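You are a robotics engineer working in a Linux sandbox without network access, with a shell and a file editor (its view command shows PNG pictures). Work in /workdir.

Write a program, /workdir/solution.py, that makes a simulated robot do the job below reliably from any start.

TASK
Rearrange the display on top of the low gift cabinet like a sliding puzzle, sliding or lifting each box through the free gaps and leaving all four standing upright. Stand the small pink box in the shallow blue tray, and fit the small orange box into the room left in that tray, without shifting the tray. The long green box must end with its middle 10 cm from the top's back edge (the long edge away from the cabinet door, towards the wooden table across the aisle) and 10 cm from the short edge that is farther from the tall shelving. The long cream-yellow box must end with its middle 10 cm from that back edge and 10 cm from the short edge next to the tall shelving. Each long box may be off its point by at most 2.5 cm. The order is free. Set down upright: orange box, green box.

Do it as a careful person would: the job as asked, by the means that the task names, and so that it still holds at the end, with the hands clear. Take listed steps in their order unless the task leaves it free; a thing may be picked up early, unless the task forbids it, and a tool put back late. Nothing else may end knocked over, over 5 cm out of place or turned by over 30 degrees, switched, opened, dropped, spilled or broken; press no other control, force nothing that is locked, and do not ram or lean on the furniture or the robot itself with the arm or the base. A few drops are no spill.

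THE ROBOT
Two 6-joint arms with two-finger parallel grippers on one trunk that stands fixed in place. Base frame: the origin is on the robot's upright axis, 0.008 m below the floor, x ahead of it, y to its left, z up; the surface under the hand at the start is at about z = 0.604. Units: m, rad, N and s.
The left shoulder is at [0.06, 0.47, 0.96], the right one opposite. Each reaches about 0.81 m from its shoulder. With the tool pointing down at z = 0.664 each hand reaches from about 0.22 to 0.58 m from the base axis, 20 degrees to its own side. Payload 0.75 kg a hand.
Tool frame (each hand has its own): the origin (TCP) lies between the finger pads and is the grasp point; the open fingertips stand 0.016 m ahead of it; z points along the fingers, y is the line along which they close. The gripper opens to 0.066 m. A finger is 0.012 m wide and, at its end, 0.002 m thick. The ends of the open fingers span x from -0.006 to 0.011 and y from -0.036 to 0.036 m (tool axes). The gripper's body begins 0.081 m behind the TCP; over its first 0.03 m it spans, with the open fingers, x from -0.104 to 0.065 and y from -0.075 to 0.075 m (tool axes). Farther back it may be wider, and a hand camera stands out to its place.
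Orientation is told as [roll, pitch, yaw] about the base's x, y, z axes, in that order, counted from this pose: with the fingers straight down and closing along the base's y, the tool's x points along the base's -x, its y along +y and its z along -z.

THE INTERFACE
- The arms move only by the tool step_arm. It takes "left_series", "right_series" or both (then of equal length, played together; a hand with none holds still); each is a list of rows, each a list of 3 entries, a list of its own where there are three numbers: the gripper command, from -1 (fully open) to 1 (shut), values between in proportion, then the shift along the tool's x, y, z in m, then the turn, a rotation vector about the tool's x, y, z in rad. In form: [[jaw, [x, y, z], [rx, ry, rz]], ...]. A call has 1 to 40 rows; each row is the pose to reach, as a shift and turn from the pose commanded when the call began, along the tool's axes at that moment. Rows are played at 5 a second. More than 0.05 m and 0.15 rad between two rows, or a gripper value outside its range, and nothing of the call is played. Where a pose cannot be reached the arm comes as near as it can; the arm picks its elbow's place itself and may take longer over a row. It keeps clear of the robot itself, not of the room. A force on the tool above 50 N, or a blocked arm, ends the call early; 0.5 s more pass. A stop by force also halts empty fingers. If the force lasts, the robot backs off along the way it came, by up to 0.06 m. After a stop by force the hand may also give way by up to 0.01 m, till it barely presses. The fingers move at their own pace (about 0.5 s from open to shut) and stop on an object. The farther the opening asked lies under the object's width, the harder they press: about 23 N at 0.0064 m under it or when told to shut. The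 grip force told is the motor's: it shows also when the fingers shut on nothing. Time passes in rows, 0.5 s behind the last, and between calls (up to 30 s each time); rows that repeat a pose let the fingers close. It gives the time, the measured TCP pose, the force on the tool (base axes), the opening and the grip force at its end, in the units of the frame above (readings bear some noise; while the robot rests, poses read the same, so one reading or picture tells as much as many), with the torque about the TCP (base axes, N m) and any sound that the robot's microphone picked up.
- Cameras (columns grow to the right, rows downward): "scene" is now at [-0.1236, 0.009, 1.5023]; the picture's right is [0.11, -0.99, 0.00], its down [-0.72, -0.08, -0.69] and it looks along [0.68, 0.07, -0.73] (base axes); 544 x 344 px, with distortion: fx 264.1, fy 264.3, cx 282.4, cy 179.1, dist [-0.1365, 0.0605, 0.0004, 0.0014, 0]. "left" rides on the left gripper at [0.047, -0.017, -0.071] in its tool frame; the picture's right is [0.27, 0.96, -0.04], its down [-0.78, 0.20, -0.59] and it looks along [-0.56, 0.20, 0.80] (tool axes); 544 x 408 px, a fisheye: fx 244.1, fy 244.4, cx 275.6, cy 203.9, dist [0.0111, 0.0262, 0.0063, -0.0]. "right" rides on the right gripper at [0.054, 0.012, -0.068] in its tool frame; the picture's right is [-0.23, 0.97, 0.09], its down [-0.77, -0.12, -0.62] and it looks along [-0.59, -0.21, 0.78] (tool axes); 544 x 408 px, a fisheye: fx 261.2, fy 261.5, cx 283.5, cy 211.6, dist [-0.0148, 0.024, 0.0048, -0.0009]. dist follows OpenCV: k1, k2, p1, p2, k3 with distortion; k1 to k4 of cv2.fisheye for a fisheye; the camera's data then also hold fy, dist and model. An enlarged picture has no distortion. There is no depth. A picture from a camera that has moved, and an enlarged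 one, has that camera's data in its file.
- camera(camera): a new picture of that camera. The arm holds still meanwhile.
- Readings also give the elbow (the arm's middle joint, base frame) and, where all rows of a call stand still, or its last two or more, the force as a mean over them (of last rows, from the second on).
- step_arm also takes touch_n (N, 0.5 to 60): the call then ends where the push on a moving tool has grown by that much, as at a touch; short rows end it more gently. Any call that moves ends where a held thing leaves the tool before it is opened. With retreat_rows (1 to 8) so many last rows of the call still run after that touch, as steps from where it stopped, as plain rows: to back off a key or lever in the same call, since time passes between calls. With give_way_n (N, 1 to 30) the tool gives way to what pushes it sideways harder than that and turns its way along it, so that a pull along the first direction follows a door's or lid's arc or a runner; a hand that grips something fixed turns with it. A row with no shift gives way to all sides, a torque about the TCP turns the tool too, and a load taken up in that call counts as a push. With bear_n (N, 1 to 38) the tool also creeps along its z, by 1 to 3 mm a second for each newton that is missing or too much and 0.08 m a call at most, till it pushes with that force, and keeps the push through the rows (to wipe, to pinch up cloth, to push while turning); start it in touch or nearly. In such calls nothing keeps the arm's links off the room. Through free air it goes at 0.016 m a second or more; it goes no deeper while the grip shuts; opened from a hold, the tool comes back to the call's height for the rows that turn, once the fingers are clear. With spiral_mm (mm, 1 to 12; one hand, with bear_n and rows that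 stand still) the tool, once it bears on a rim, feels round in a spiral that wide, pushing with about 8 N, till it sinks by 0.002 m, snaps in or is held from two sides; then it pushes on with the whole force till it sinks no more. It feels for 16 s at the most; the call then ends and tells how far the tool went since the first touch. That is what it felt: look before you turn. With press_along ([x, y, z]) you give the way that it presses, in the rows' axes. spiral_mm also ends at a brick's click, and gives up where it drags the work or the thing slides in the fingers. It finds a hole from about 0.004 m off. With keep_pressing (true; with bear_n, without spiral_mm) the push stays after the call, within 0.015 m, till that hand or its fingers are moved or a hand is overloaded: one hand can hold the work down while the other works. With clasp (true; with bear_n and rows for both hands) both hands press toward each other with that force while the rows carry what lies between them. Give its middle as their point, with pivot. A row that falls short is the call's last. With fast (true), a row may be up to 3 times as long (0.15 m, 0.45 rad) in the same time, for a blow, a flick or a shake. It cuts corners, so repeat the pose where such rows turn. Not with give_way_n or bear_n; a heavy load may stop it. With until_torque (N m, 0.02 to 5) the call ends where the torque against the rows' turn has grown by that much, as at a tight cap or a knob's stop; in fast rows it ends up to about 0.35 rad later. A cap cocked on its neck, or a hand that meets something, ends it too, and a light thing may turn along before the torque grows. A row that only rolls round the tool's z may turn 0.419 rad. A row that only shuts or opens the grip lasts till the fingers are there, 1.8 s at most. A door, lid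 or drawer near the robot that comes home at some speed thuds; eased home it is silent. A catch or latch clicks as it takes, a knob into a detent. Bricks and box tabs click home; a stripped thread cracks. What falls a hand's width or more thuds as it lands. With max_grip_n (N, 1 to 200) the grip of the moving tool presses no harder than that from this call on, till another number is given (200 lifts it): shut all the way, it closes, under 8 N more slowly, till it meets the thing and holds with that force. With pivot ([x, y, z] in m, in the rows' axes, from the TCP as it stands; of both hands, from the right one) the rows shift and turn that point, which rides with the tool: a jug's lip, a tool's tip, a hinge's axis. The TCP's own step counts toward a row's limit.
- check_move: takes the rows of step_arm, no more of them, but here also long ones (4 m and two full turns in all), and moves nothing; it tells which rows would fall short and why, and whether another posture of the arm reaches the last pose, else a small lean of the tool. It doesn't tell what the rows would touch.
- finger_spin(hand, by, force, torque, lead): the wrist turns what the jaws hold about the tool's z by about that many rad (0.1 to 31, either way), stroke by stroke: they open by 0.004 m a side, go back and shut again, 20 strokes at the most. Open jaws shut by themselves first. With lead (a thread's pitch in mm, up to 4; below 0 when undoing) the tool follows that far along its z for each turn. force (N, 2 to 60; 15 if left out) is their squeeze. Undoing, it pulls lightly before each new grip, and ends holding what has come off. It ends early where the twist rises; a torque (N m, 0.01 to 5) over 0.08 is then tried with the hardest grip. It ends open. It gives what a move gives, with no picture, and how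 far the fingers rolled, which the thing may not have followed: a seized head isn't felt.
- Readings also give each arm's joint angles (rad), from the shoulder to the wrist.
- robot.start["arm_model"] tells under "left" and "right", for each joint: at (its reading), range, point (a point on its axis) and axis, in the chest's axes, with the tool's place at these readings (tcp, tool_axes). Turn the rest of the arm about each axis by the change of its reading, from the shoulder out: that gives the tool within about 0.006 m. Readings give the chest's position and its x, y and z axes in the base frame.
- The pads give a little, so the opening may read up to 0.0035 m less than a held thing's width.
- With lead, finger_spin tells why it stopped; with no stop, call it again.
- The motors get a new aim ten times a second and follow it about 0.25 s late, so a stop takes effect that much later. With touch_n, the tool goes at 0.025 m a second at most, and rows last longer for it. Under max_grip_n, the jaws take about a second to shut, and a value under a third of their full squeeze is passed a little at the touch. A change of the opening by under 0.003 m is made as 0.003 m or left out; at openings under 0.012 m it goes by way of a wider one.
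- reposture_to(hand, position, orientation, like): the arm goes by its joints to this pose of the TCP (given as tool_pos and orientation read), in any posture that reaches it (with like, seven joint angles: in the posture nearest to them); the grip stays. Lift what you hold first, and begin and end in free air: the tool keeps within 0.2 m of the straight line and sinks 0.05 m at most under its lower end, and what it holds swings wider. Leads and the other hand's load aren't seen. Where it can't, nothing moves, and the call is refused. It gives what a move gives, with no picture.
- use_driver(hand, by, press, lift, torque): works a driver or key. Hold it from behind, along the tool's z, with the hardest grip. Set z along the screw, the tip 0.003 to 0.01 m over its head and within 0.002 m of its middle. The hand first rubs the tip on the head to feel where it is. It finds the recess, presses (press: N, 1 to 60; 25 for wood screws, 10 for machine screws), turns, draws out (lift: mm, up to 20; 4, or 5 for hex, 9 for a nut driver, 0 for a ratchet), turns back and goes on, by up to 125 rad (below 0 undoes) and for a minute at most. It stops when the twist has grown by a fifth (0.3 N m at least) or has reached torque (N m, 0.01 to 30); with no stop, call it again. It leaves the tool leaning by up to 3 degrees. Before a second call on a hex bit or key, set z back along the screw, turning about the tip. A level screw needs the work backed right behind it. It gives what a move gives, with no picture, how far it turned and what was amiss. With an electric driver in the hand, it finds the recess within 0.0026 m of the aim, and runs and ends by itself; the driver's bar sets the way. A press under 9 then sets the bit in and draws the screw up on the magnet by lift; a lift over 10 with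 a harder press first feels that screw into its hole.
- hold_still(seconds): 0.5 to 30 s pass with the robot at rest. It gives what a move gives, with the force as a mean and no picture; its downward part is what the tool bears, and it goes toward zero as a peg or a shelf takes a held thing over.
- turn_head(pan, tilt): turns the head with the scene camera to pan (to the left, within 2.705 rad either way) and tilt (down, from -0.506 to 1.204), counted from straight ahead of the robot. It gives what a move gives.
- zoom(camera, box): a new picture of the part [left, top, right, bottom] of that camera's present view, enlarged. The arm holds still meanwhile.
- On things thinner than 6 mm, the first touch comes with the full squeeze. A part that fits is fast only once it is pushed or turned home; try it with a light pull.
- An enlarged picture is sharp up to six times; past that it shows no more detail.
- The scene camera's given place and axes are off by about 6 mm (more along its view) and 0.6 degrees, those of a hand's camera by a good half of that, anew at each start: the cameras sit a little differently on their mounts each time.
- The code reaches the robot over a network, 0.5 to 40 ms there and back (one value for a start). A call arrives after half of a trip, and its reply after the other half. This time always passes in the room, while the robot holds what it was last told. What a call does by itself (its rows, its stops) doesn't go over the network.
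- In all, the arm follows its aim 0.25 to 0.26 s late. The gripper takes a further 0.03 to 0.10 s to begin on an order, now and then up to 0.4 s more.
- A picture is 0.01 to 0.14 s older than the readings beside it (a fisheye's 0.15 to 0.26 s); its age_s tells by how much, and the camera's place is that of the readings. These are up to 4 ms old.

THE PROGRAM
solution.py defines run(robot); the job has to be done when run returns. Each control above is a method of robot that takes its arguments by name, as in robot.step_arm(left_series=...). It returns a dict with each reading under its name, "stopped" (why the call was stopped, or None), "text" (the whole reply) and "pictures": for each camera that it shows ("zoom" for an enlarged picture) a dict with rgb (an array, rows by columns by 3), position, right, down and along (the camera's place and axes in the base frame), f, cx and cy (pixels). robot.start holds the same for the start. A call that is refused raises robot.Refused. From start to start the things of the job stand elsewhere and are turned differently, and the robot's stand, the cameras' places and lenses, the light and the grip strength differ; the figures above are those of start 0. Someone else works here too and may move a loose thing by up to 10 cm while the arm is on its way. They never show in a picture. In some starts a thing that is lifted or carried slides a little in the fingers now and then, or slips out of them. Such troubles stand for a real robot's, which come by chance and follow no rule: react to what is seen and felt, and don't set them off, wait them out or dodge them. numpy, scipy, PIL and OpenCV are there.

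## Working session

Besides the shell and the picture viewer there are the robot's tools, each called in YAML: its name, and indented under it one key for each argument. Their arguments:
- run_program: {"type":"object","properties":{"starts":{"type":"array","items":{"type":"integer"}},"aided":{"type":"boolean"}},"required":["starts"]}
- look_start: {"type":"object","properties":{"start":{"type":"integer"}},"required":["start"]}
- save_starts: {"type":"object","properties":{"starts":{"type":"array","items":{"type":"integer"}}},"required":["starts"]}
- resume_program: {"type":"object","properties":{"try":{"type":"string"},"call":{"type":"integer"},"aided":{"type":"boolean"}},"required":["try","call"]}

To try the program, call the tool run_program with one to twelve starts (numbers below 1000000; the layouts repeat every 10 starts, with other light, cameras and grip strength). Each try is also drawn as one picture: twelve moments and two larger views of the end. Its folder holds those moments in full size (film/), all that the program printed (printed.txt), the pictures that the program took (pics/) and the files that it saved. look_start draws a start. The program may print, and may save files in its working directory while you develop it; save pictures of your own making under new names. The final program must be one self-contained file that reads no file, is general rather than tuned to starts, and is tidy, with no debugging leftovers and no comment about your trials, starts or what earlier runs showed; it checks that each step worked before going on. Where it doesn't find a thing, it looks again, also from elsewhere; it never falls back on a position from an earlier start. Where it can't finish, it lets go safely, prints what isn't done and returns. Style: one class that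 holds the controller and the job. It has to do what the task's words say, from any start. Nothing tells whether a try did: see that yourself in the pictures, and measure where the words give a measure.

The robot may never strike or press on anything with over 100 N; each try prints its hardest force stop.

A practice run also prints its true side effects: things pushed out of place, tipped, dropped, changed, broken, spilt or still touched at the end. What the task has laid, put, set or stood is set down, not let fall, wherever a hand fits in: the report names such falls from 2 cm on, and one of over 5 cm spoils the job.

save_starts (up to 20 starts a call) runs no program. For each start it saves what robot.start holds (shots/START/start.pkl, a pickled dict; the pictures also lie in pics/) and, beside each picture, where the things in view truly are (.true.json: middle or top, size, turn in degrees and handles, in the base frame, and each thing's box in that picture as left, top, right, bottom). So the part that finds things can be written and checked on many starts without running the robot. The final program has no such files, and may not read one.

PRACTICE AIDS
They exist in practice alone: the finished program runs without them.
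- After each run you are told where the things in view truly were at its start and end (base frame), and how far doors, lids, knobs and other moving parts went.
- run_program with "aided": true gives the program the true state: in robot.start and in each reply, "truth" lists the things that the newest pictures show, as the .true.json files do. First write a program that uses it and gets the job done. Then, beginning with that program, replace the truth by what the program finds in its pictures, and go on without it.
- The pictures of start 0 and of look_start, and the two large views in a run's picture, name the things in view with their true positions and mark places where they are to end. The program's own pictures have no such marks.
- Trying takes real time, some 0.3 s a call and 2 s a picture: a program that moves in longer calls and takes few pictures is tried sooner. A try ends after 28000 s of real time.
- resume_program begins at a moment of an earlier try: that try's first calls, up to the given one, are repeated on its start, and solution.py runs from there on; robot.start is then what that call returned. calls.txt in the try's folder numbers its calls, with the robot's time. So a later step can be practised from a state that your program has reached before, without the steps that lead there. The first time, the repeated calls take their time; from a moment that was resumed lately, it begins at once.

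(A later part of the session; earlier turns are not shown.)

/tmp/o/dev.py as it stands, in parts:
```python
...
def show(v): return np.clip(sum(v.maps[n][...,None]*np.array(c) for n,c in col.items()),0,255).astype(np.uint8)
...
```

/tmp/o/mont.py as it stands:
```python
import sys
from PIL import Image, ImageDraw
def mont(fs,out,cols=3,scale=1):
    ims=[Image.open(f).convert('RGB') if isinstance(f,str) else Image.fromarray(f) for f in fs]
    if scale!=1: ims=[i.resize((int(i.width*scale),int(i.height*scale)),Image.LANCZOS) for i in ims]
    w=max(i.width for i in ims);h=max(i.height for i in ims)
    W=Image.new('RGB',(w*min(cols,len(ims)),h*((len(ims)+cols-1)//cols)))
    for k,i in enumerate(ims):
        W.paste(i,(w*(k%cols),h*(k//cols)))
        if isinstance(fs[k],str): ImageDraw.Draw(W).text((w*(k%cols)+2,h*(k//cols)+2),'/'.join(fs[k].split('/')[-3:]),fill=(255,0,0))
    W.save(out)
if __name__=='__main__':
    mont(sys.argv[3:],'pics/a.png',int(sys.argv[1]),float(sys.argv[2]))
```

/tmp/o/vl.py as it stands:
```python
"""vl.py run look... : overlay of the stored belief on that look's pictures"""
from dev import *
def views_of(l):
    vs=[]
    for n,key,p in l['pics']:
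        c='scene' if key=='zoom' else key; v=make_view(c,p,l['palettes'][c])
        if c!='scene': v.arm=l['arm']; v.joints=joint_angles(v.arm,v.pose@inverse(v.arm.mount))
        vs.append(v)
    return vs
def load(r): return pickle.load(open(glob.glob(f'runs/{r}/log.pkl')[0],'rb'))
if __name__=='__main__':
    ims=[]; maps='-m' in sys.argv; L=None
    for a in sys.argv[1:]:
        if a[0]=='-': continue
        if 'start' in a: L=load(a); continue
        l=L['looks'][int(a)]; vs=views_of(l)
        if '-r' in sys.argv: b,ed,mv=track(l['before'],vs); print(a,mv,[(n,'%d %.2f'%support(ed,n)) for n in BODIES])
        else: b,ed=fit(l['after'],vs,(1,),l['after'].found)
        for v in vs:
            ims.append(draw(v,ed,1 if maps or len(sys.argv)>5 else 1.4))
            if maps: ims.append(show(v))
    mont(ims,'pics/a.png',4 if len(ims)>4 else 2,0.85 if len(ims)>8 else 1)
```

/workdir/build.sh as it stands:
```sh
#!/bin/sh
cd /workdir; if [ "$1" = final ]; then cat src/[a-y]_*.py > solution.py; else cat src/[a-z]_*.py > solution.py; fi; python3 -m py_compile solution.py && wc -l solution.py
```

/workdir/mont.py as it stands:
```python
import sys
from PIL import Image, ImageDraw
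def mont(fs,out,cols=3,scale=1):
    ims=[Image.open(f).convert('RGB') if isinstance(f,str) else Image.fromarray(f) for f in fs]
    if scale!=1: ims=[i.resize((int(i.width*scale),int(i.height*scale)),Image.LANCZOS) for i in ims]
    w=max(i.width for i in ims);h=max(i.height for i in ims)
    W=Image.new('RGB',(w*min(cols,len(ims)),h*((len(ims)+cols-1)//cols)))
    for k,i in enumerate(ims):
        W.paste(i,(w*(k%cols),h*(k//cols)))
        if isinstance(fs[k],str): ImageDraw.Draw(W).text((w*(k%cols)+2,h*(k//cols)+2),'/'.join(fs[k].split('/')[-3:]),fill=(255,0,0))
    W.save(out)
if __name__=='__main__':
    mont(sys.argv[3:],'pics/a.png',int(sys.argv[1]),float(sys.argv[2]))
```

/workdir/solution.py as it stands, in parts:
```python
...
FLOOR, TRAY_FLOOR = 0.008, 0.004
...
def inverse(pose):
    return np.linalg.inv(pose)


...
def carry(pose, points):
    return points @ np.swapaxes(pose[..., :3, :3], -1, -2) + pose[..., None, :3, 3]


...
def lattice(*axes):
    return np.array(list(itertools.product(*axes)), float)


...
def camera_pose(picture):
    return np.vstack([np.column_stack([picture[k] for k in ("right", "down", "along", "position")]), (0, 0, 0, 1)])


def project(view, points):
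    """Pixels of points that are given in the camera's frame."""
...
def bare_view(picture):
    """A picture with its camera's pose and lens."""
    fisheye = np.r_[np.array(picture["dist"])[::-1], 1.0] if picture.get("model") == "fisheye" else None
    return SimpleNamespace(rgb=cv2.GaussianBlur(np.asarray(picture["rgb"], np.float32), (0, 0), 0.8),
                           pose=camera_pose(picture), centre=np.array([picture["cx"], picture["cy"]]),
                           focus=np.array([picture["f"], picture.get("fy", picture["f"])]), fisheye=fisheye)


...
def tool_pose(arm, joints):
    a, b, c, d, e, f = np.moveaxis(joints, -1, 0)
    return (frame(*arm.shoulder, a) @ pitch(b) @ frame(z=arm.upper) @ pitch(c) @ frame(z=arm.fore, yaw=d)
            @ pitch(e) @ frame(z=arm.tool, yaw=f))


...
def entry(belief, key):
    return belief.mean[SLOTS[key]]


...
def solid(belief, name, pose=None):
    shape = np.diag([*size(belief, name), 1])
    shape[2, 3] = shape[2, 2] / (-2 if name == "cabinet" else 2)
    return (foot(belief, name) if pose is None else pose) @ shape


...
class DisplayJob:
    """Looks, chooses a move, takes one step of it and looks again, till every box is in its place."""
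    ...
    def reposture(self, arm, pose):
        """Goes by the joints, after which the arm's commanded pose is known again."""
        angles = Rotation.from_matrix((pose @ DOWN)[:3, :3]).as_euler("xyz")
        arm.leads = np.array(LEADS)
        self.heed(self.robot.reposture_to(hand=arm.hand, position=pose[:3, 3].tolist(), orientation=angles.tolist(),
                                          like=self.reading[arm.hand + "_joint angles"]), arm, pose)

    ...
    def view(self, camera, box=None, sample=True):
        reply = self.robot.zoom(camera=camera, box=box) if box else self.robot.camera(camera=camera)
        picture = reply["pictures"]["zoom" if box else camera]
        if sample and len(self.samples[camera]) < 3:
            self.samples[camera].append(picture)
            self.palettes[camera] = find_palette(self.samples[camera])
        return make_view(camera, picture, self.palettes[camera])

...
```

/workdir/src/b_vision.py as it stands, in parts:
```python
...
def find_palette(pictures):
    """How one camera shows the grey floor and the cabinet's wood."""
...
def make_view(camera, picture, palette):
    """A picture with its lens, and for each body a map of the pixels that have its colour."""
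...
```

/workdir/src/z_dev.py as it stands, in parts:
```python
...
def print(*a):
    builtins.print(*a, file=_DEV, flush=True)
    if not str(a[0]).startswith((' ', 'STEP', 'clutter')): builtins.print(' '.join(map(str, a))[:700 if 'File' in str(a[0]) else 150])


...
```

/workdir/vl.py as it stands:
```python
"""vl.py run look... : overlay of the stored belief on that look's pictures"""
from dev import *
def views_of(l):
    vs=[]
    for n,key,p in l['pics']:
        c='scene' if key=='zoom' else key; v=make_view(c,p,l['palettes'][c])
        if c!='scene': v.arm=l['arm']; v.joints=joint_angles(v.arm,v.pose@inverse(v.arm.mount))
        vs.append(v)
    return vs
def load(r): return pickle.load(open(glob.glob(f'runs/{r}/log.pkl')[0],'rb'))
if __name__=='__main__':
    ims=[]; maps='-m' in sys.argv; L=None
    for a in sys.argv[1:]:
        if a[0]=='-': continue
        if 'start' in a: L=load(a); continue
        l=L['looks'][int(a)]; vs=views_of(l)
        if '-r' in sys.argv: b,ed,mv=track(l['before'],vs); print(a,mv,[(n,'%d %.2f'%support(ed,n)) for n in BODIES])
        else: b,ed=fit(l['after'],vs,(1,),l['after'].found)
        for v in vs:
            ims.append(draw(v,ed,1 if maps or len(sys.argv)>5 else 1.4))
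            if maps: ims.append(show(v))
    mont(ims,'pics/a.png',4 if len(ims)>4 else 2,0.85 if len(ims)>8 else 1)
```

View /workdir/runs/028_start75/film.png

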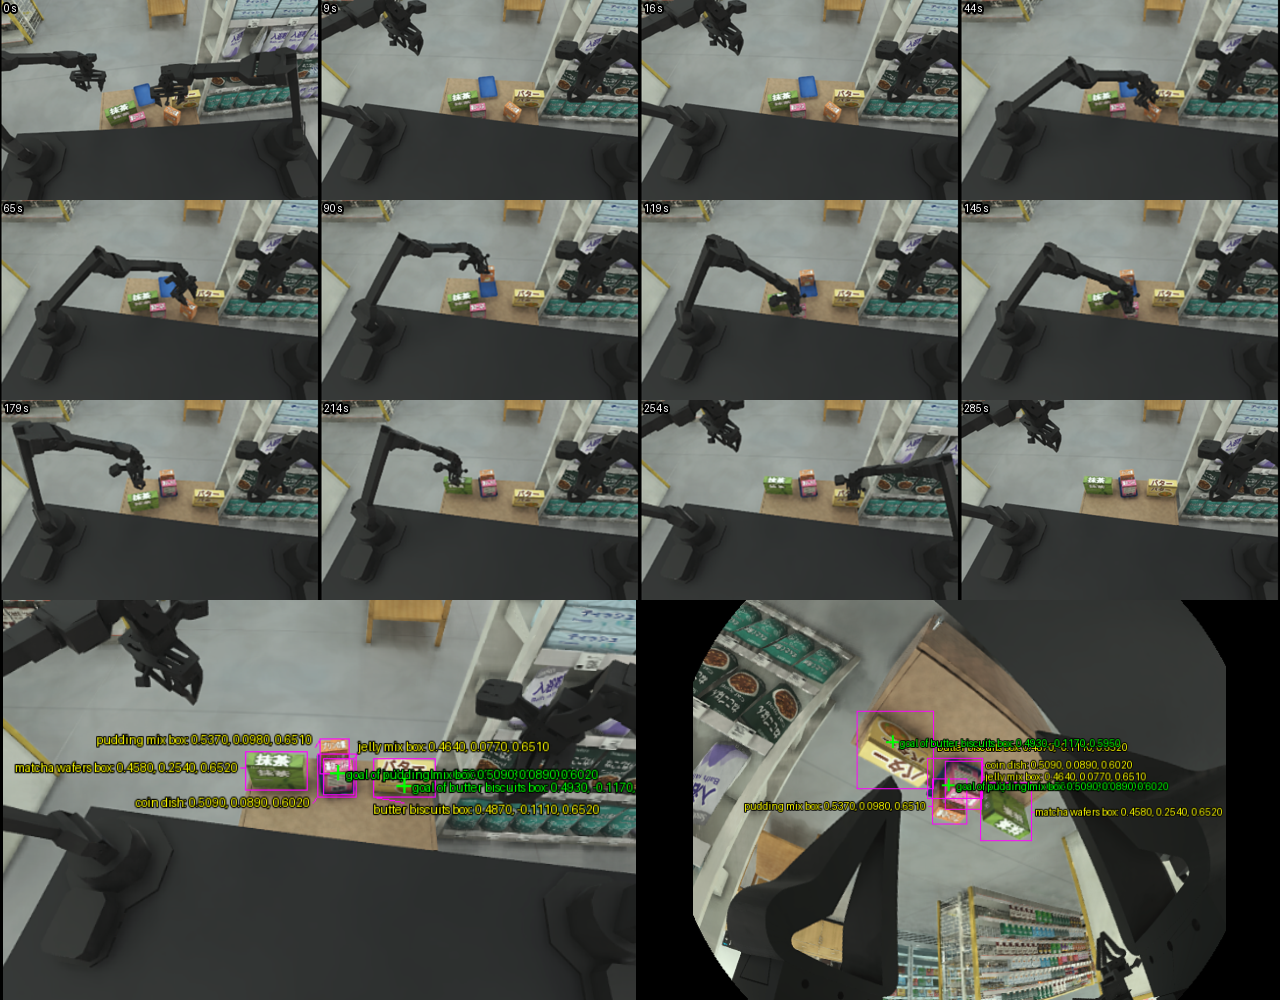

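```bash
cd /workdir && cp solution.py old/solution_028.py && grep -n -i -E "stop|left the|thud" runs/028_start75/calls.txt | cut -c1-200 | head; sed -n 30,34p runs/028_start75/calls.txt | cut -c1-200; ls runs/028_start75/pics | wc -l; cat chk.py
```

```text
30 36.1 s zoom
31 36.2 s camera
32 39.5 s step_arm
33 39.5 s zoom
34 39.6 s camera
194
"""aided runs: end measures, things that moved by themselves, worst belief errors"""
from vl import *
for r in sorted(glob.glob('runs/'+sys.argv[1]+'*')):
    r=r[5:]
    try: L=load(r)['looks']
    except Exception: continue
    if len(L)<5 or len(L[0]['truth'])<6: continue
    T0,T=L[0]['truth'],L[-1]['truth']; b=true_belief(T); note=''; worst=0
    for k,(p,l) in enumerate(zip(L,L[1:]),1):
        for n in THINGS:
            d=np.array(l['truth'][n]['centre'])-p['truth'][n]['centre']
            if np.linalg.norm(d)>.003 and not any(is_held(x,n) for x in (p['after'],l['before'])): note+=' | look%d %s %s'%(k,n,d*1e3)
        d={n:solid(l['after'],n)[:3,3]-l['truth'][n]['centre'] for n in THINGS}; m=np.median(list(d.values()),0); worst=max(worst,max(np.abs(d[n]-m).max() for n in THINGS))
    print(r,'long off',[round(1e3*apart(foot(b,n),target_point(b,n))[0]) for n in LONG],'rim',[round(1e3*tray_margins(b,n,foot(b,n)).min()) for n in SMALL],'tray %.1f'%(1e3*np.linalg.norm(np.array(T['tray']['centre'])-T0['tray']['centre'])),'tilt',max(T[n]['tilt'] for n in THINGS),'err %.0f'%(worst*1e3),note)
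```

```bash
cd /workdir && ./build.sh
```

```text
1416 solution.py
```

run_program:
  starts: [1300,2411,3522,4633,5744,6855,7966,8077,9188,10299,11305,12413]
  aided: true

```text
start 1300: the program ran to its end; ended at 293 s after 146 calls; force stops 0; side effects: none; picture: runs/029_start1300/film.png
truly, at the start (base frame, m): jelly mix box middle [0.332, 0.121, 0.657], turned -93.0 degrees; coin dish middle [0.464, 0.086, 0.611], turned -179.0 degrees; pudding mix box middle [0.334, 0.014, 0.657], turned -83.0 degrees; butter biscuits box middle [0.348, -0.137, 0.662], turned -72.0 degrees; gift cabinet top top [0.43, 0.094, 0.604], turned -89.0 degrees; matcha wafers box middle [0.31, 0.278, 0.662], turned -89.0 degrees
truly, at the end (base frame, m): jelly mix box middle [0.423, 0.085, 0.661], turned -89.0 degrees; coin dish middle [0.464, 0.086, 0.611], turned -179.0 degrees; pudding mix box middle [0.49, 0.086, 0.661], turned 1.0 degrees; butter biscuits box middle [0.489, -0.092, 0.662], turned -89.0 degrees; gift cabinet top top [0.43, 0.094, 0.604], turned -89.0 degrees; matcha wafers box middle [0.48, 0.283, 0.662], turned -89.0 degrees
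truly, parts that move: gift cabinet door turns from 0 (shut) to 105 (open) degrees: 0 at the start, 0 to 0 on the way, 0 at the end
END real 801 looks 33

start 2411: the program ran to its end; ended at 591 s after 274 calls; force stops 0; side effects: none; picture: runs/029_start2411/film.png
truly, at the start (base frame, m): jelly mix box middle [0.328, 0.144, 0.629], turned -21.0 degrees; coin dish middle [0.51, 0.101, 0.584], turned 94.0 degrees; pudding mix box middle [0.326, 0.048, 0.629], turned -11.0 degrees; butter biscuits box middle [0.378, -0.093, 0.634], turned -84.0 degrees; gift cabinet top top [0.433, 0.094, 0.578], turned -92.0 degrees; matcha wafers box middle [0.381, 0.278, 0.634], turned -103.0 degrees
truly, at the end (base frame, m): jelly mix box middle [0.508, 0.142, 0.633], turned 4.0 degrees; coin dish middle [0.511, 0.101, 0.584], turned 94.0 degrees; pudding mix box middle [0.515, 0.07, 0.633], turned 4.0 degrees; butter biscuits box middle [0.479, -0.087, 0.634], turned -91.0 degrees; gift cabinet top top [0.433, 0.094, 0.578], turned -92.0 degrees; matcha wafers box middle [0.488, 0.273, 0.634], turned -91.0 degrees
truly, parts that move: gift cabinet door turns from 0 (shut) to 105 (open) degrees: 0 at the start, 0 to 0 on the way, 0 at the end
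END real 1414 looks 77

start 3522: the program ran to its end; ended at 254 s after 147 calls; force stops 0; side effects: none; picture: runs/029_start3522/film.png
truly, at the start (base frame, m): jelly mix box middle [0.295, 0.174, 0.643], turned -86.0 degrees; coin dish middle [0.5, 0.107, 0.597], turned 76.0 degrees; pudding mix box middle [0.302, 0.08, 0.643], turned -89.0 degrees; butter biscuits box middle [0.382, 0.018, 0.648], turned -83.0 degrees; gift cabinet top top [0.427, 0.129, 0.59], turned -86.0 degrees; matcha wafers box middle [0.374, 0.314, 0.648], turned -92.0 degrees
truly, at the end (base frame, m): jelly mix box middle [0.49, 0.068, 0.647], turned 166.0 degrees; coin dish middle [0.5, 0.107, 0.597], turned 76.0 degrees; pudding mix box middle [0.513, 0.151, 0.647], turned 166.0 degrees; butter biscuits box middle [0.492, -0.055, 0.648], turned -146.0 degrees; gift cabinet top top [0.427, 0.129, 0.59], turned -86.0 degrees; matcha wafers box middle [0.467, 0.322, 0.648], turned -87.0 degrees
truly, parts that move: gift cabinet door turns from 0 (shut) to 105 (open) degrees: 0 at the start, 0 to 0 on the way, 0 at the end
END real 695 looks 33

start 4633: the program ran to its end; ended at 225 s after 140 calls; force stops 0; side effects: none; picture: runs/029_start4633/film.png
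truly, at the start (base frame, m): jelly mix box middle [0.393, -0.013, 0.629], turned -89.0 degrees; coin dish middle [0.511, -0.06, 0.584], turned 165.0 degrees; pudding mix box middle [0.346, -0.124, 0.629], turned 56.0 degrees; butter biscuits box middle [0.44, -0.254, 0.634], turned -91.0 degrees; gift cabinet top top [0.472, -0.033, 0.578], turned -90.0 degrees; matcha wafers box middle [0.409, 0.185, 0.634], turned -84.0 degrees
truly, at the end (base frame, m): jelly mix box middle [0.536, -0.065, 0.633], turned -104.0 degrees; coin dish middle [0.511, -0.06, 0.584], turned 165.0 degrees; pudding mix box middle [0.466, -0.048, 0.633], turned -105.0 degrees; butter biscuits box middle [0.522, -0.218, 0.634], turned -90.0 degrees; gift cabinet top top [0.472, -0.033, 0.578], turned -90.0 degrees; matcha wafers box middle [0.521, 0.148, 0.634], turned -75.0 degrees
truly, parts that move: gift cabinet door turns from 0 (shut) to 105 (open) degrees: 0 at the start, 0 to 0 on the way, 0 at the end
END real 616 looks 32

start 5744: the program ran to its end; ended at 236 s after 136 calls; force stops 0; side effects: none; picture: runs/029_start5744/film.png
truly, at the start (base frame, m): jelly mix box middle [0.614, 0.416, 0.695], turned 118.0 degrees; coin dish middle [0.497, 0.449, 0.645], turned 78.0 degrees; pudding mix box middle [0.638, 0.537, 0.695], turned -16.0 degrees; butter biscuits box middle [0.543, 0.649, 0.7], turned 82.0 degrees; gift cabinet top top [0.514, 0.454, 0.638], turned 86.0 degrees; matcha wafers box middle [0.545, 0.242, 0.7], turned 78.0 degrees
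truly, at the end (base frame, m): jelly mix box middle [0.488, 0.405, 0.699], turned 168.0 degrees; coin dish middle [0.497, 0.449, 0.645], turned 78.0 degrees; pudding mix box middle [0.507, 0.493, 0.699], turned -12.0 degrees; butter biscuits box middle [0.464, 0.667, 0.7], turned 86.0 degrees; matcha wafers box middle [0.434, 0.25, 0.7], turned 86.0 degrees
truly, parts that move: gift cabinet door turns from 0 (shut) to 105 (open) degrees: 0 at the start, 0 to 0 on the way, 0 at the end
END real 659 looks 31

start 6855: the program ran to its end; ended at 230 s after 140 calls; force stops 0; side effects: none; picture: runs/029_start6855/film.png
truly, at the start (base frame, m): jelly mix box middle [0.304, 0.114, 0.647], turned 105.0 degrees; coin dish middle [0.508, 0.09, 0.602], turned -165.0 degrees; pudding mix box middle [0.325, -0.068, 0.647], turned -124.0 degrees; butter biscuits box middle [0.42, -0.149, 0.652], turned -85.0 degrees; gift cabinet top top [0.422, 0.067, 0.595], turned -86.0 degrees; matcha wafers box middle [0.355, 0.203, 0.652], turned -72.0 degrees
truly, at the end (base frame, m): jelly mix box middle [0.465, 0.075, 0.651], turned 106.0 degrees; coin dish middle [0.509, 0.089, 0.602], turned -165.0 degrees; pudding mix box middle [0.539, 0.097, 0.651], turned -75.0 degrees; butter biscuits box middle [0.489, -0.11, 0.652], turned -86.0 degrees; gift cabinet top top [0.422, 0.067, 0.595], turned -86.0 degrees; matcha wafers box middle [0.458, 0.256, 0.652], turned -86.0 degrees
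truly, parts that move: gift cabinet door turns from 0 (shut) to 105 (open) degrees: 0 at the start, 0 to 0 on the way, 0 at the end
END real 646 looks 33

start 7966: the program ran to its end; ended at 239 s after 147 calls; force stops 0; side effects: none; picture: runs/029_start7966/film.png
truly, at the start (base frame, m): jelly mix box middle [0.538, -0.484, 0.713], turned -29.0 degrees; coin dish middle [0.43, -0.337, 0.661], turned -123.0 degrees; pudding mix box middle [0.632, -0.369, 0.713], turned 29.0 degrees; butter biscuits box middle [0.645, -0.245, 0.718], turned 54.0 degrees; gift cabinet top top [0.478, -0.356, 0.654], turned 51.0 degrees; matcha wafers box middle [0.418, -0.567, 0.718], turned 68.0 degrees
truly, at the end (base frame, m): jelly mix box middle [0.405, -0.376, 0.717], turned -33.0 degrees; coin dish middle [0.43, -0.337, 0.661], turned -123.0 degrees; pudding mix box middle [0.455, -0.298, 0.717], turned -33.0 degrees; butter biscuits box middle [0.562, -0.142, 0.718], turned 51.0 degrees; gift cabinet top top [0.478, -0.356, 0.654], turned 51.0 degrees; matcha wafers box middle [0.286, -0.483, 0.718], turned 51.0 degrees
truly, parts that move: gift cabinet door turns from 0 (shut) to 105 (open) degrees: 0 at the start, 0 to 0 on the way, 0 at the end
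END real 686 looks 33

start 8077: the program ran to its end; ended at 255 s after 147 calls; force stops 0; side effects: none; picture: runs/029_start8077/film.png
truly, at the start (base frame, m): jelly mix box middle [0.375, 0.211, 0.654], turned -102.0 degrees; coin dish middle [0.57, 0.153, 0.607], turned -79.0 degrees; pudding mix box middle [0.373, 0.108, 0.654], turned -74.0 degrees; butter biscuits box middle [0.472, -0.047, 0.659], turned -86.0 degrees; gift cabinet top top [0.471, 0.12, 0.6], turned -87.0 degrees; matcha wafers box middle [0.446, 0.35, 0.659], turned -87.0 degrees
truly, at the end (base frame, m): jelly mix box middle [0.576, 0.123, 0.658], turned -169.0 degrees; coin dish middle [0.57, 0.153, 0.607], turned -79.0 degrees; pudding mix box middle [0.562, 0.196, 0.658], turned 11.0 degrees; butter biscuits box middle [0.535, -0.068, 0.659], turned -117.0 degrees; gift cabinet top top [0.471, 0.12, 0.6], turned -87.0 degrees; matcha wafers box middle [0.517, 0.314, 0.659], turned -132.0 degrees
truly, parts that move: gift cabinet door turns from 0 (shut) to 105 (open) degrees: 0 at the start, 0 to 0 on the way, 0 at the end
END real 702 looks 33

start 9188: the program ran to its end; ended at 81 s after 92 calls; force stops 0; side effects: none; picture: runs/029_start9188/film.png
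truly, at the start (base frame, m): jelly mix box middle [0.327, -0.035, 0.638], turned -82.0 degrees; coin dish middle [0.498, -0.095, 0.593], turned 173.0 degrees; pudding mix box middle [0.333, -0.127, 0.638], turned -94.0 degrees; butter biscuits box middle [0.41, -0.288, 0.643], turned -95.0 degrees; gift cabinet top top [0.464, -0.088, 0.586], turned -89.0 degrees; matcha wafers box middle [0.44, 0.122, 0.643], turned -88.0 degrees; bath salts pouch middle [0.717, -0.615, 0.823], turned -88.0 degrees; tissues box middle [0.729, -0.662, 1.021], turned -88.0 degrees
truly, at the end (base frame, m): jelly mix box middle [0.327, -0.035, 0.638], turned -82.0 degrees; coin dish middle [0.498, -0.095, 0.593], turned 173.0 degrees; pudding mix box middle [0.333, -0.127, 0.638], turned -94.0 degrees; butter biscuits box middle [0.41, -0.288, 0.643], turned -95.0 degrees; gift cabinet top top [0.464, -0.088, 0.586], turned -89.0 degrees; matcha wafers box middle [0.44, 0.122, 0.643], turned -88.0 degrees
Trouble: the cabinet wasn't found
Trouble: the cabinet wasn't found
Not done: the pink box hasn't been set in its place.
Not done: the orange box hasn't been set in its place.
Not done: the green box hasn't been set in its place.
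Not done: the cream box hasn't been set in its place.
END real 234 looks 0

start 10299: the program ran to its end; ended at 226 s after 136 calls; force stops 0; side effects: none; picture: runs/029_start10299/film.png
truly, at the start (base frame, m): jelly mix box middle [0.328, 0.136, 0.623], turned -168.0 degrees; coin dish middle [0.471, 0.126, 0.578], turned 4.0 degrees; pudding mix box middle [0.327, 0.066, 0.623], turned 177.0 degrees; butter biscuits box middle [0.444, -0.059, 0.628], turned -84.0 degrees; gift cabinet top top [0.427, 0.095, 0.572], turned -85.0 degrees; matcha wafers box middle [0.289, 0.291, 0.628], turned -83.0 degrees
truly, at the end (base frame, m): jelly mix box middle [0.506, 0.127, 0.627], turned -87.0 degrees; coin dish middle [0.471, 0.126, 0.578], turned 4.0 degrees; pudding mix box middle [0.431, 0.123, 0.627], turned 94.0 degrees; butter biscuits box middle [0.491, -0.08, 0.628], turned -100.0 degrees; gift cabinet top top [0.427, 0.095, 0.572], turned -85.0 degrees; matcha wafers box middle [0.459, 0.279, 0.628], turned -85.0 degrees
truly, parts that move: gift cabinet door turns from 0 (shut) to 105 (open) degrees: 0 at the start, 0 to 0 on the way, 0 at the end
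END real 618 looks 31

start 11305: the program ran to its end; ended at 228 s after 142 calls; force stops 0; side effects: none; picture: runs/029_start11305/film.png
truly, at the start (base frame, m): jelly mix box middle [0.304, 0.114, 0.647], turned 105.0 degrees; coin dish middle [0.508, 0.089, 0.602], turned -165.0 degrees; pudding mix box middle [0.325, -0.068, 0.647], turned -124.0 degrees; butter biscuits box middle [0.42, -0.149, 0.652], turned -85.0 degrees; gift cabinet top top [0.422, 0.067, 0.595], turned -86.0 degrees; matcha wafers box middle [0.355, 0.203, 0.652], turned -72.0 degrees
truly, at the end (base frame, m): jelly mix box middle [0.465, 0.076, 0.651], turned 105.0 degrees; coin dish middle [0.508, 0.089, 0.602], turned -165.0 degrees; pudding mix box middle [0.537, 0.098, 0.651], turned -75.0 degrees; butter biscuits box middle [0.488, -0.111, 0.652], turned -86.0 degrees; gift cabinet top top [0.422, 0.067, 0.595], turned -86.0 degrees; matcha wafers box middle [0.459, 0.253, 0.652], turned -85.0 degrees
truly, parts that move: gift cabinet door turns from 0 (shut) to 105 (open) degrees: 0 at the start, 0 to 0 on the way, 0 at the end
END real 629 looks 34

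start 12413: the program ran to its end; ended at 246 s after 146 calls; force stops 0; side effects: none; picture: runs/029_start12413/film.png
truly, at the start (base frame, m): jelly mix box middle [0.393, -0.013, 0.629], turned -89.0 degrees; coin dish middle [0.511, -0.06, 0.584], turned 165.0 degrees; pudding mix box middle [0.346, -0.124, 0.629], turned 56.0 degrees; butter biscuits box middle [0.44, -0.254, 0.634], turned -91.0 degrees; gift cabinet top top [0.472, -0.033, 0.578], turned -90.0 degrees; matcha wafers box middle [0.409, 0.185, 0.634], turned -84.0 degrees; bath salts pouch middle [0.72, -0.556, 0.811], turned -105.0 degrees
truly, at the end (base frame, m): jelly mix box middle [0.467, -0.048, 0.633], turned -106.0 degrees; coin dish middle [0.511, -0.059, 0.584], turned 165.0 degrees; pudding mix box middle [0.539, -0.069, 0.633], turned 75.0 degrees; butter biscuits box middle [0.521, -0.218, 0.634], turned -90.0 degrees; gift cabinet top top [0.472, -0.033, 0.578], turned -90.0 degrees; matcha wafers box middle [0.522, 0.146, 0.634], turned -75.0 degrees
truly, parts that move: gift cabinet door turns from 0 (shut) to 105 (open) degrees: 0 at the start, 0 to 0 on the way, 0 at the end
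END real 674 looks 33
```

```bash
cd /workdir && grep STEP runs/029_start2411/dev.txt | sed -e 's/  */ /g' | cut -c1-110 | sed -n '1,14p'; grep -c STEP runs/029_start2411/dev.txt; ls runs/029_start9188/pics | head -24 | tr '\n' ' '; cat > v19.py <<'E'
from dev import *
import json
from PIL import Image
D=pickle.load(open('runs/%s/log.pkl'%sys.argv[1],'rb'))
pics=[p for n,k,p in D['pics'] if k in('scene','zoom')]
S=[D['start']['pictures']['scene']]+pics[:2]
pal=find_palette(S); print(pal.grey*100,pal.wood*100,pal.level)
ims=[]
for p in pics[:2]:
    v=make_view('scene',p,pal); ims+=[cv2.resize(np.asarray(p['rgb']),(544,344)),cv2.resize(show(v),(544,344))]
Image.fromarray(np.vstack([np.hstack(ims[:2]),np.hstack(ims[2:])])).save('pics/a.png')
E
python3 v19.py 029_start9188
```

```text
STEP green left free lean 0 grasp [ 0. 0. 94.4] goal [491.6 281.6 577.4] 88 vias 0 cost 0.77
STEP pink left free lean -10 grasp [ 0. 0. 84.9] goal [509.1 146.4 581.4] 184 vias 0 cost 1.30
STEP green left free lean 0 grasp [ 0. 0. 94.6] goal [487.4 282.7 577.1] 89 vias 0 cost 0.77
STEP pink left free lean -10 grasp [ 0. 0. 84.7] goal [508.3 146.2 581.3] 184 vias 0 cost 1.28
STEP green left free lean 0 grasp [ 0. 0. 94.7] goal [487.3 282.6 577.2] 89 vias 0 cost 0.77
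STEP pink left free lean -10 grasp [ 0. 0. 84.7] goal [508.2 146.1 581.3] 184 vias 0 cost 1.27
STEP green left free lean 0 grasp [ 0. 0. 94.8] goal [487.2 282.5 577.3] 89 vias 0 cost 0.77
STEP pink left free lean -10 grasp [ 0. 0. 84.8] goal [508. 146. 581.3] 184 vias 0 cost 1.26
STEP green left free lean 0 grasp [ 0. 0. 94.8] goal [487. 282.5 577.3] 89 vias 0 cost 0.77
STEP pink left free lean -10 grasp [ 0. 0. 84.8] goal [508. 146. 581.4] 184 vias 0 cost 1.25
STEP green left free lean 0 grasp [ 0. 0. 94.8] goal [486.9 282.5 577.4] 89 vias 0 cost 0.77
STEP pink left free lean -10 grasp [ 0. 0. 84.9] goal [507.8 146. 581.4] 184 vias 0 cost 1.25
STEP green left free lean 0 grasp [ 0. 0. 94.9] goal [486.7 282.5 577.4] 89 vias 0 cost 0.77
STEP pink left free lean -10 grasp [ 0. 0. 84.9] goal [507.7 146. 581.5] 184 vias 0 cost 1.24
62
000_left.json 000_left.png 000_right.json 000_right.png 000_scene.json 000_scene.png 001_left.json 001_left.png 003_left.json 003_left.png 004_right.json 004_right.png 006_right.json 006_right.png 008_scene.json 008_scene.png 010_scene.json 010_scene.png 011_zoom.json 011_zoom.png 013_scene.json 013_scene.png 014_zoom.json 014_zoom.png [-0.7  0.7] [11.5 23.1] 219.47832
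```

View /workdir/pics/a.png

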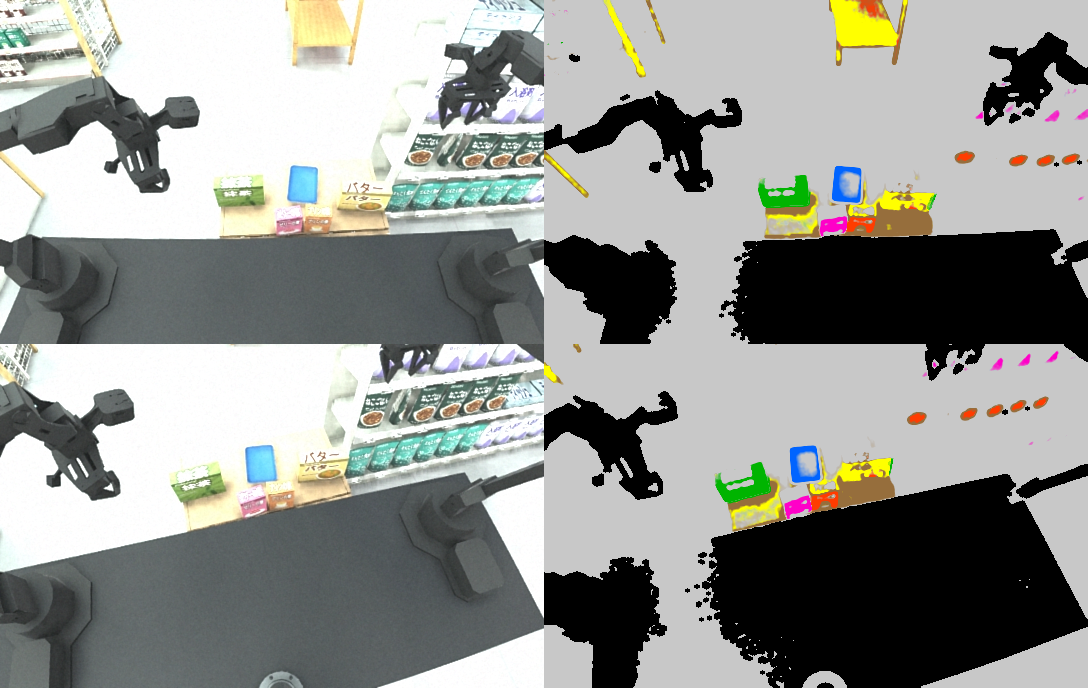

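```bash
cd /workdir && cat > v20.py <<'E'
import glob,json,sys,numpy as np,cv2
from PIL import Image
fs=sorted(glob.glob('runs/029_start9188/pics/*_scene.png')+glob.glob('runs/029_start9188/pics/*_zoom.png'))[:10]
for f in fs:
    a=np.array(Image.open(f)).astype(float); j=json.load(open(f[:-3]+'json'))
    print(f[-14:],a.shape,'mean %.0f lin %.3f clip %.2f'%(a.mean(),((a/255)**2.2).mean(),(a.max(2)>252).mean()),'tilt %.2f'%np.arcsin(-j['along'][2]),'f %.0f'%j['f'])
ims=[cv2.resize(np.array(Image.open(fs[i])),(400,253)) for i in (0,3,6)]
Image.fromarray(np.hstack(ims)).save('pics/a.png')
rows=[]
for r in sorted(glob.glob('runs/02[2-9]*')):
    z=sorted(glob.glob(r+'/pics/*_zoom.png')); s=sorted(glob.glob(r+'/pics/*_scene.png'))
    if len(z)<2: continue
    A=[np.array(Image.open(f)).astype(float) for f in (s[0],s[1],s[3],z[1])]
    rows.append((np.mean(A[1].min(2)>250),r[5:],' '.join('%3.0f/%.2f'%(a.mean(),np.mean(a.min(2)>250)) for a in A)))
rows.sort(reverse=True)
for r in rows[:14]+rows[-3:]: print(*r[1:])
print(len(rows))
E
python3 v20.py
```

```text
/000_scene.png (344, 544, 3) mean 153 lin 0.427 clip 0.29 tilt 1.10 f 310
/008_scene.png (344, 544, 3) mean 175 lin 0.553 clip 0.42 tilt 0.93 f 310
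/010_scene.png (344, 544, 3) mean 161 lin 0.475 clip 0.35 tilt 1.12 f 310
s/011_zoom.png (346, 544, 3) mean 153 lin 0.425 clip 0.30 tilt 1.12 f 584
/013_scene.png (344, 544, 3) mean 176 lin 0.559 clip 0.44 tilt 0.98 f 310
s/014_zoom.png (346, 544, 3) mean 167 lin 0.505 clip 0.37 tilt 0.98 f 530
/016_scene.png (344, 544, 3) mean 181 lin 0.583 clip 0.46 tilt 0.96 f 310
/018_scene.png (344, 544, 3) mean 158 lin 0.462 clip 0.33 tilt 1.11 f 310
s/019_zoom.png (346, 544, 3) mean 157 lin 0.443 clip 0.32 tilt 1.11 f 633
/021_scene.png (344, 544, 3) mean 176 lin 0.558 clip 0.44 tilt 0.99 f 310
029_start9188 153/0.25 175/0.35 176/0.38 167/0.27
029_start1300 150/0.01 144/0.01 138/0.02 159/0.01
029_start10299 144/0.00 136/0.00 129/0.00 164/0.01
029_start11305 117/0.00 122/0.00 115/0.00 141/0.01
028_start60 125/0.00 133/0.00 129/0.00 153/0.01
028_start85 127/0.00 127/0.00 125/0.00 141/0.00
029_start5744 151/0.00 141/0.00 156/0.00 152/0.00
025_start54 120/0.00 120/0.00 137/0.00 128/0.00
026_start54 120/0.00 120/0.00 137/0.00 128/0.00
022_start39 109/0.00 108/0.00 102/0.00 121/0.00
022_start12 134/0.00 126/0.00 122/0.00 148/0.01
027_start66 119/0.00 114/0.00 119/0.00 117/0.00
029_start3522 105/0.00 103/0.00  97/0.00 118/0.00
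028_start73  86/0.00 101/0.00  98/0.00 115/0.00
022_start30 105/0.00 106/0.00 101/0.00 124/0.00
022_start26  98/0.00  92/0.00  96/0.00  97/0.00
022_start22 115/0.00 109/0.00 106/0.00 127/0.00
86
```

View /workdir/pics/a.png

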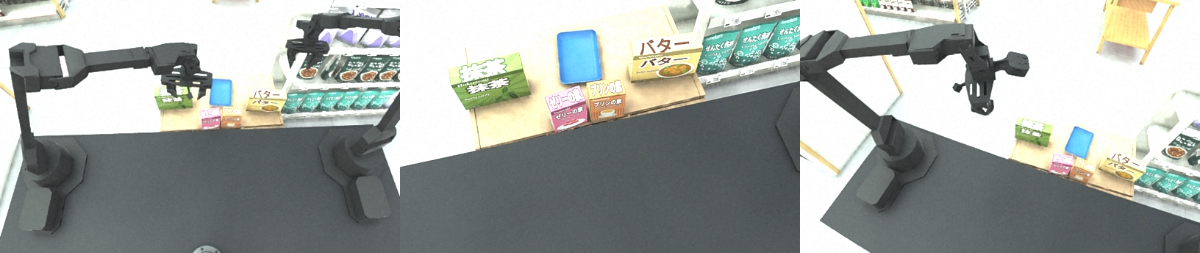

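```bash
cd /workdir && ./build.sh final && cat >> solution.py <<'E'


def run(robot):
    import pickle
    job = DisplayJob(robot); out = []
    T = [t for t in robot.start['truth'] if t['name'].startswith('gift') and 'door' not in t['name']][0]
    for arm in job.arms:
        job.reposture(arm, tool_pose(arm, arm.rest))
    b = job.belief; entry(b, 'cabinet')[[0, 1, 3]] = (*T['top'][:2], np.radians(T['yaw'])); entry(b, 'scale')[0] = (T['top'][2] - FLOOR) / 0.61 - 1
    x, y, z = np.array(T['top']) - robot.start['pictures']['scene']['position']
    for up in (0, 0.25):
        robot.turn_head(pan=float(np.arctan2(y, x)), tilt=float(np.arctan2(-z, np.hypot(x, y)) - up))
        p = robot.camera(camera='scene')['pictures']['scene']; out.append(p); view = bare_view(p)
        px = project(view, carry(inverse(view.pose) @ solid(b, 'cabinet'), lattice((-0.56, 0.56), (-0.6, 0.6), (0.45, 0.7))))
        px = np.clip(px, 0, view.rgb.shape[1::-1]).astype(int); box = np.r_[px.min(0), px.max(0)]
        out.append(robot.zoom(camera='scene', box=box.tolist())['pictures']['zoom'])
        out.append(robot.zoom(camera='scene', box=box.tolist())['pictures']['zoom'])
    pickle.dump(dict(pics=out, start=robot.start), open('expo.pkl', 'wb'))
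E
```

```text
1320 solution.py
```

run_program:
  starts: [9188]
  aided: true

```text
start 9188: the program ran to its end; ended at 6 s after 10 calls; force stops 0; side effects: none; picture: runs/030_start9188/film.png
truly, at the start (base frame, m): jelly mix box middle [0.327, -0.035, 0.638], turned -82.0 degrees; coin dish middle [0.498, -0.095, 0.593], turned 173.0 degrees; pudding mix box middle [0.333, -0.127, 0.638], turned -94.0 degrees; butter biscuits box middle [0.41, -0.288, 0.643], turned -95.0 degrees; gift cabinet top top [0.464, -0.088, 0.586], turned -89.0 degrees; matcha wafers box middle [0.44, 0.122, 0.643], turned -88.0 degrees; bath salts pouch middle [0.717, -0.615, 0.823], turned -88.0 degrees; tissues box middle [0.729, -0.662, 1.021], turned -88.0 degrees
truly, at the end (base frame, m): jelly mix box middle [0.327, -0.035, 0.638], turned -82.0 degrees; coin dish middle [0.498, -0.095, 0.593], turned 173.0 degrees; pudding mix box middle [0.333, -0.127, 0.638], turned -94.0 degrees; butter biscuits box middle [0.41, -0.288, 0.643], turned -95.0 degrees; gift cabinet top top [0.464, -0.088, 0.586], turned -89.0 degrees; matcha wafers box middle [0.44, 0.122, 0.643], turned -88.0 degrees
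```

```bash
cd /workdir && ./build.sh final && cat > v21.py <<'E'
from dev import *
from PIL import Image
D=pickle.load(open(glob.glob('runs/030*/**/expo.pkl',recursive=True)[0],'rb')); P=D['pics']
for p in P: a=np.asarray(p['rgb']); print('%.0f %.2f %.2f deck'%(a.mean(),np.mean(a.min(2)>250),np.mean(a.max(2)>252)),np.median(a[-12:,200:340].reshape(-1,3),0))
ims=[cv2.resize(np.asarray(P[i]['rgb']),(400,253)) for i in (1,3)]+[cv2.resize(np.asarray(D['start']['pictures']['left']['rgb']),(337,253))]
Image.fromarray(np.hstack(ims)).save('pics/a.png')
E
python3 v21.py; cat t15.py
```

```text
1320 solution.py
170 0.34 0.40 deck [ 93. 100. 101.]
199 0.36 0.54 deck [85. 92. 93.]
199 0.36 0.54 deck [85. 92. 93.]
204 0.41 0.55 deck [89. 96. 97.]
189 0.31 0.48 deck [86. 92. 93.]
189 0.31 0.48 deck [85. 92. 93.]
"""survey under colour changes: t15.py seed0 seed1"""
from vl import *
S=pickle.load(open('survey.pkl','rb'))
def alter(p,R):
    if R is None: return p
    g,gam,sat=R; x=np.asarray(p['rgb'],np.float32)/255; m=x.mean(2,keepdims=True); x=np.clip(m+sat*(x-m),0,1)
    return {**p,'rgb':np.clip(255*(x*g)**gam,0,255).astype(np.uint8)}
def errs(b,T):
    d={n:err(b,T,n) for n in BODIES}; m=np.median([v[:3] for v in d.values()],0)
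    return {n:d[n]-(*m,0) for n in BODIES}
def survey(D,R):
    wide,z1,z2=[alter(p,R) for k,p in D['pics'][:3]]; s=alter(D['start'],R)
    b=search(first_belief(),[make_view('scene',wide,find_palette([s,wide]))],'cabinet',lattice(np.arange(0.25, 0.85, 0.025), np.arange(-0.8, 0.8, 0.025)))[0]
    pal=find_palette([s,wide,z1])
    for z in (D['zoom'],)*2:
        vs=[make_view('scene',alter(z,R),pal)]
        for n in BODIES: b=search(b,vs,n,places_on_top(b))[0]
    ed=fit(b,vs,(7,4,2,1),BODIES)[1]; sup=support(ed,'cabinet')[1],support(ed)[1]
    b,ms=track(b,vs)
    return b,ms,vs,sup
def change(seed,st):
    G=np.random.default_rng([seed,st])
    return None if seed==0 else (np.exp(G.normal(size=3)*.03+G.normal()*.08),np.exp(G.normal()*.1),np.exp(G.normal()*.1))
if __name__=='__main__':
  bad=N=0
  for seed in range(int(sys.argv[1]),int(sys.argv[2])):
    for st,D in sorted(S.items()):
        b,ms,vs,sup=survey(D,change(seed,st)); E={n:e[[0,1,3]] for n,e in errs(b,D['truth']).items() if np.abs(e[:2]).max()>8+6*(n=='cabinet') or abs(e[3])>6}
        N+=1
        if E or ms or sup[0]<.75 or sup[1]<.65: bad+=1; print(seed,st,ms,E,'%.2f %.2f'%sup,flush=True)
  print(bad,N)
```

View /workdir/pics/a.png

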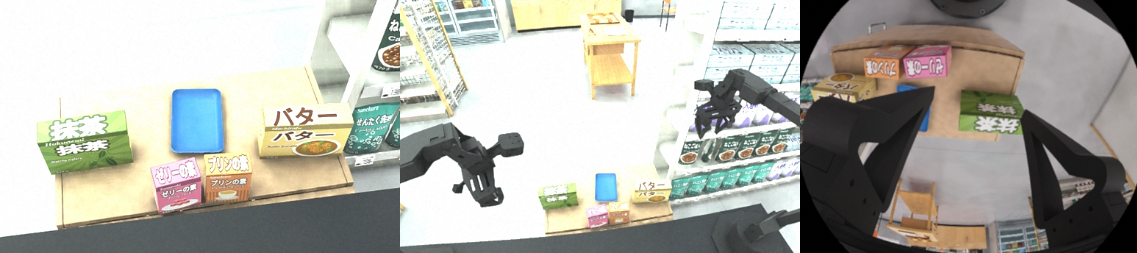

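save_starts:
  starts: [20000,20001,20002,20003,20004,20005,20006,20007,20008,20009,20010,20011,20012,20013,20014,20015,20016,20017,20018,20019]

```text
shots/20000: start.pkl, pics/000_scene.true.json, pics/000_right.true.json, pics/000_left.true.json
shots/20001: start.pkl, pics/000_scene.true.json, pics/000_right.true.json, pics/000_left.true.json
shots/20002: start.pkl, pics/000_scene.true.json, pics/000_right.true.json, pics/000_left.true.json
shots/20003: start.pkl, pics/000_scene.true.json, pics/000_right.true.json, pics/000_left.true.json
shots/20004: start.pkl, pics/000_scene.true.json, pics/000_right.true.json, pics/000_left.true.json
shots/20005: start.pkl, pics/000_scene.true.json, pics/000_right.true.json, pics/000_left.true.json
shots/20006: start.pkl, pics/000_scene.true.json, pics/000_right.true.json, pics/000_left.true.json
shots/20007: start.pkl, pics/000_scene.true.json, pics/000_right.true.json, pics/000_left.true.json
shots/20008: start.pkl, pics/000_scene.true.json, pics/000_right.true.json, pics/000_left.true.json
shots/20009: start.pkl, pics/000_scene.true.json, pics/000_right.true.json, pics/000_left.true.json
shots/20010: start.pkl, pics/000_scene.true.json, pics/000_right.true.json, pics/000_left.true.json
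shots/20011: start.pkl, pics/000_scene.true.json, pics/000_right.true.json, pics/000_left.true.json
shots/20012: start.pkl, pics/000_scene.true.json, pics/000_right.true.json, pics/000_left.true.json
shots/20013: start.pkl, pics/000_scene.true.json, pics/000_right.true.json, pics/000_left.true.json
shots/20014: start.pkl, pics/000_scene.true.json, pics/000_right.true.json, pics/000_left.true.json
shots/20015: start.pkl, pics/000_scene.true.json, pics/000_right.true.json, pics/000_left.true.json
shots/20016: start.pkl, pics/000_scene.true.json, pics/000_right.true.json, pics/000_left.true.json
shots/20017: start.pkl, pics/000_scene.true.json, pics/000_right.true.json, pics/000_left.true.json
shots/20018: start.pkl, pics/000_scene.true.json, pics/000_right.true.json, pics/000_left.true.json
shots/20019: start.pkl, pics/000_scene.true.json, pics/000_right.true.json, pics/000_left.true.json
```

save_starts:
  starts: [20020,20021,20022,20023,20024,20025,20026,20027,20028,20029,20030,20031,20032,20033,20034,20035,20036,20037,20038,20039]

```text
shots/20020: start.pkl, pics/000_scene.true.json, pics/000_right.true.json, pics/000_left.true.json
shots/20021: start.pkl, pics/000_scene.true.json, pics/000_right.true.json, pics/000_left.true.json
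shots/20022: start.pkl, pics/000_scene.true.json, pics/000_right.true.json, pics/000_left.true.json
shots/20023: start.pkl, pics/000_scene.true.json, pics/000_right.true.json, pics/000_left.true.json
shots/20024: start.pkl, pics/000_scene.true.json, pics/000_right.true.json, pics/000_left.true.json
shots/20025: start.pkl, pics/000_scene.true.json, pics/000_right.true.json, pics/000_left.true.json
shots/20026: start.pkl, pics/000_scene.true.json, pics/000_right.true.json, pics/000_left.true.json
shots/20027: start.pkl, pics/000_scene.true.json, pics/000_right.true.json, pics/000_left.true.json
shots/20028: start.pkl, pics/000_scene.true.json, pics/000_right.true.json, pics/000_left.true.json
shots/20029: start.pkl, pics/000_scene.true.json, pics/000_right.true.json, pics/000_left.true.json
shots/20030: start.pkl, pics/000_scene.true.json, pics/000_right.true.json, pics/000_left.true.json
shots/20031: start.pkl, pics/000_scene.true.json, pics/000_right.true.json, pics/000_left.true.json
shots/20032: start.pkl, pics/000_scene.true.json, pics/000_right.true.json, pics/000_left.true.json
shots/20033: start.pkl, pics/000_scene.true.json, pics/000_right.true.json, pics/000_left.true.json
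shots/20034: start.pkl, pics/000_scene.true.json, pics/000_right.true.json, pics/000_left.true.json
shots/20035: start.pkl, pics/000_scene.true.json, pics/000_right.true.json, pics/000_left.true.json
shots/20036: start.pkl, pics/000_scene.true.json, pics/000_right.true.json, pics/000_left.true.json
shots/20037: start.pkl, pics/000_scene.true.json, pics/000_right.true.json, pics/000_left.true.json
shots/20038: start.pkl, pics/000_scene.true.json, pics/000_right.true.json, pics/000_left.true.json
shots/20039: start.pkl, pics/000_scene.true.json, pics/000_right.true.json, pics/000_left.true.json
```

save_starts:
  starts: [140,141,142,143,144,145,146,147,148,149,150,151,152,153,154,155,156,157,158,159]

```text
shots/140: start.pkl, pics/000_scene.true.json, pics/000_right.true.json, pics/000_left.true.json
shots/141: start.pkl, pics/000_scene.true.json, pics/000_right.true.json, pics/000_left.true.json
shots/142: start.pkl, pics/000_scene.true.json, pics/000_right.true.json, pics/000_left.true.json
shots/143: start.pkl, pics/000_scene.true.json, pics/000_right.true.json, pics/000_left.true.json
shots/144: start.pkl, pics/000_scene.true.json, pics/000_right.true.json, pics/000_left.true.json
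shots/145: start.pkl, pics/000_scene.true.json, pics/000_right.true.json, pics/000_left.true.json
shots/146: start.pkl, pics/000_scene.true.json, pics/000_right.true.json, pics/000_left.true.json
shots/147: start.pkl, pics/000_scene.true.json, pics/000_right.true.json, pics/000_left.true.json
shots/148: start.pkl, pics/000_scene.true.json, pics/000_right.true.json, pics/000_left.true.json
shots/149: start.pkl, pics/000_scene.true.json, pics/000_right.true.json, pics/000_left.true.json
shots/150: start.pkl, pics/000_scene.true.json, pics/000_right.true.json, pics/000_left.true.json
shots/151: start.pkl, pics/000_scene.true.json, pics/000_right.true.json, pics/000_left.true.json
shots/152: start.pkl, pics/000_scene.true.json, pics/000_right.true.json, pics/000_left.true.json
shots/153: start.pkl, pics/000_scene.true.json, pics/000_right.true.json, pics/000_left.true.json
shots/154: start.pkl, pics/000_scene.true.json, pics/000_right.true.json, pics/000_left.true.json
shots/155: start.pkl, pics/000_scene.true.json, pics/000_right.true.json, pics/000_left.true.json
shots/156: start.pkl, pics/000_scene.true.json, pics/000_right.true.json, pics/000_left.true.json
shots/157: start.pkl, pics/000_scene.true.json, pics/000_right.true.json, pics/000_left.true.json
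shots/158: start.pkl, pics/000_scene.true.json, pics/000_right.true.json, pics/000_left.true.json
shots/159: start.pkl, pics/000_scene.true.json, pics/000_right.true.json, pics/000_left.true.json
```

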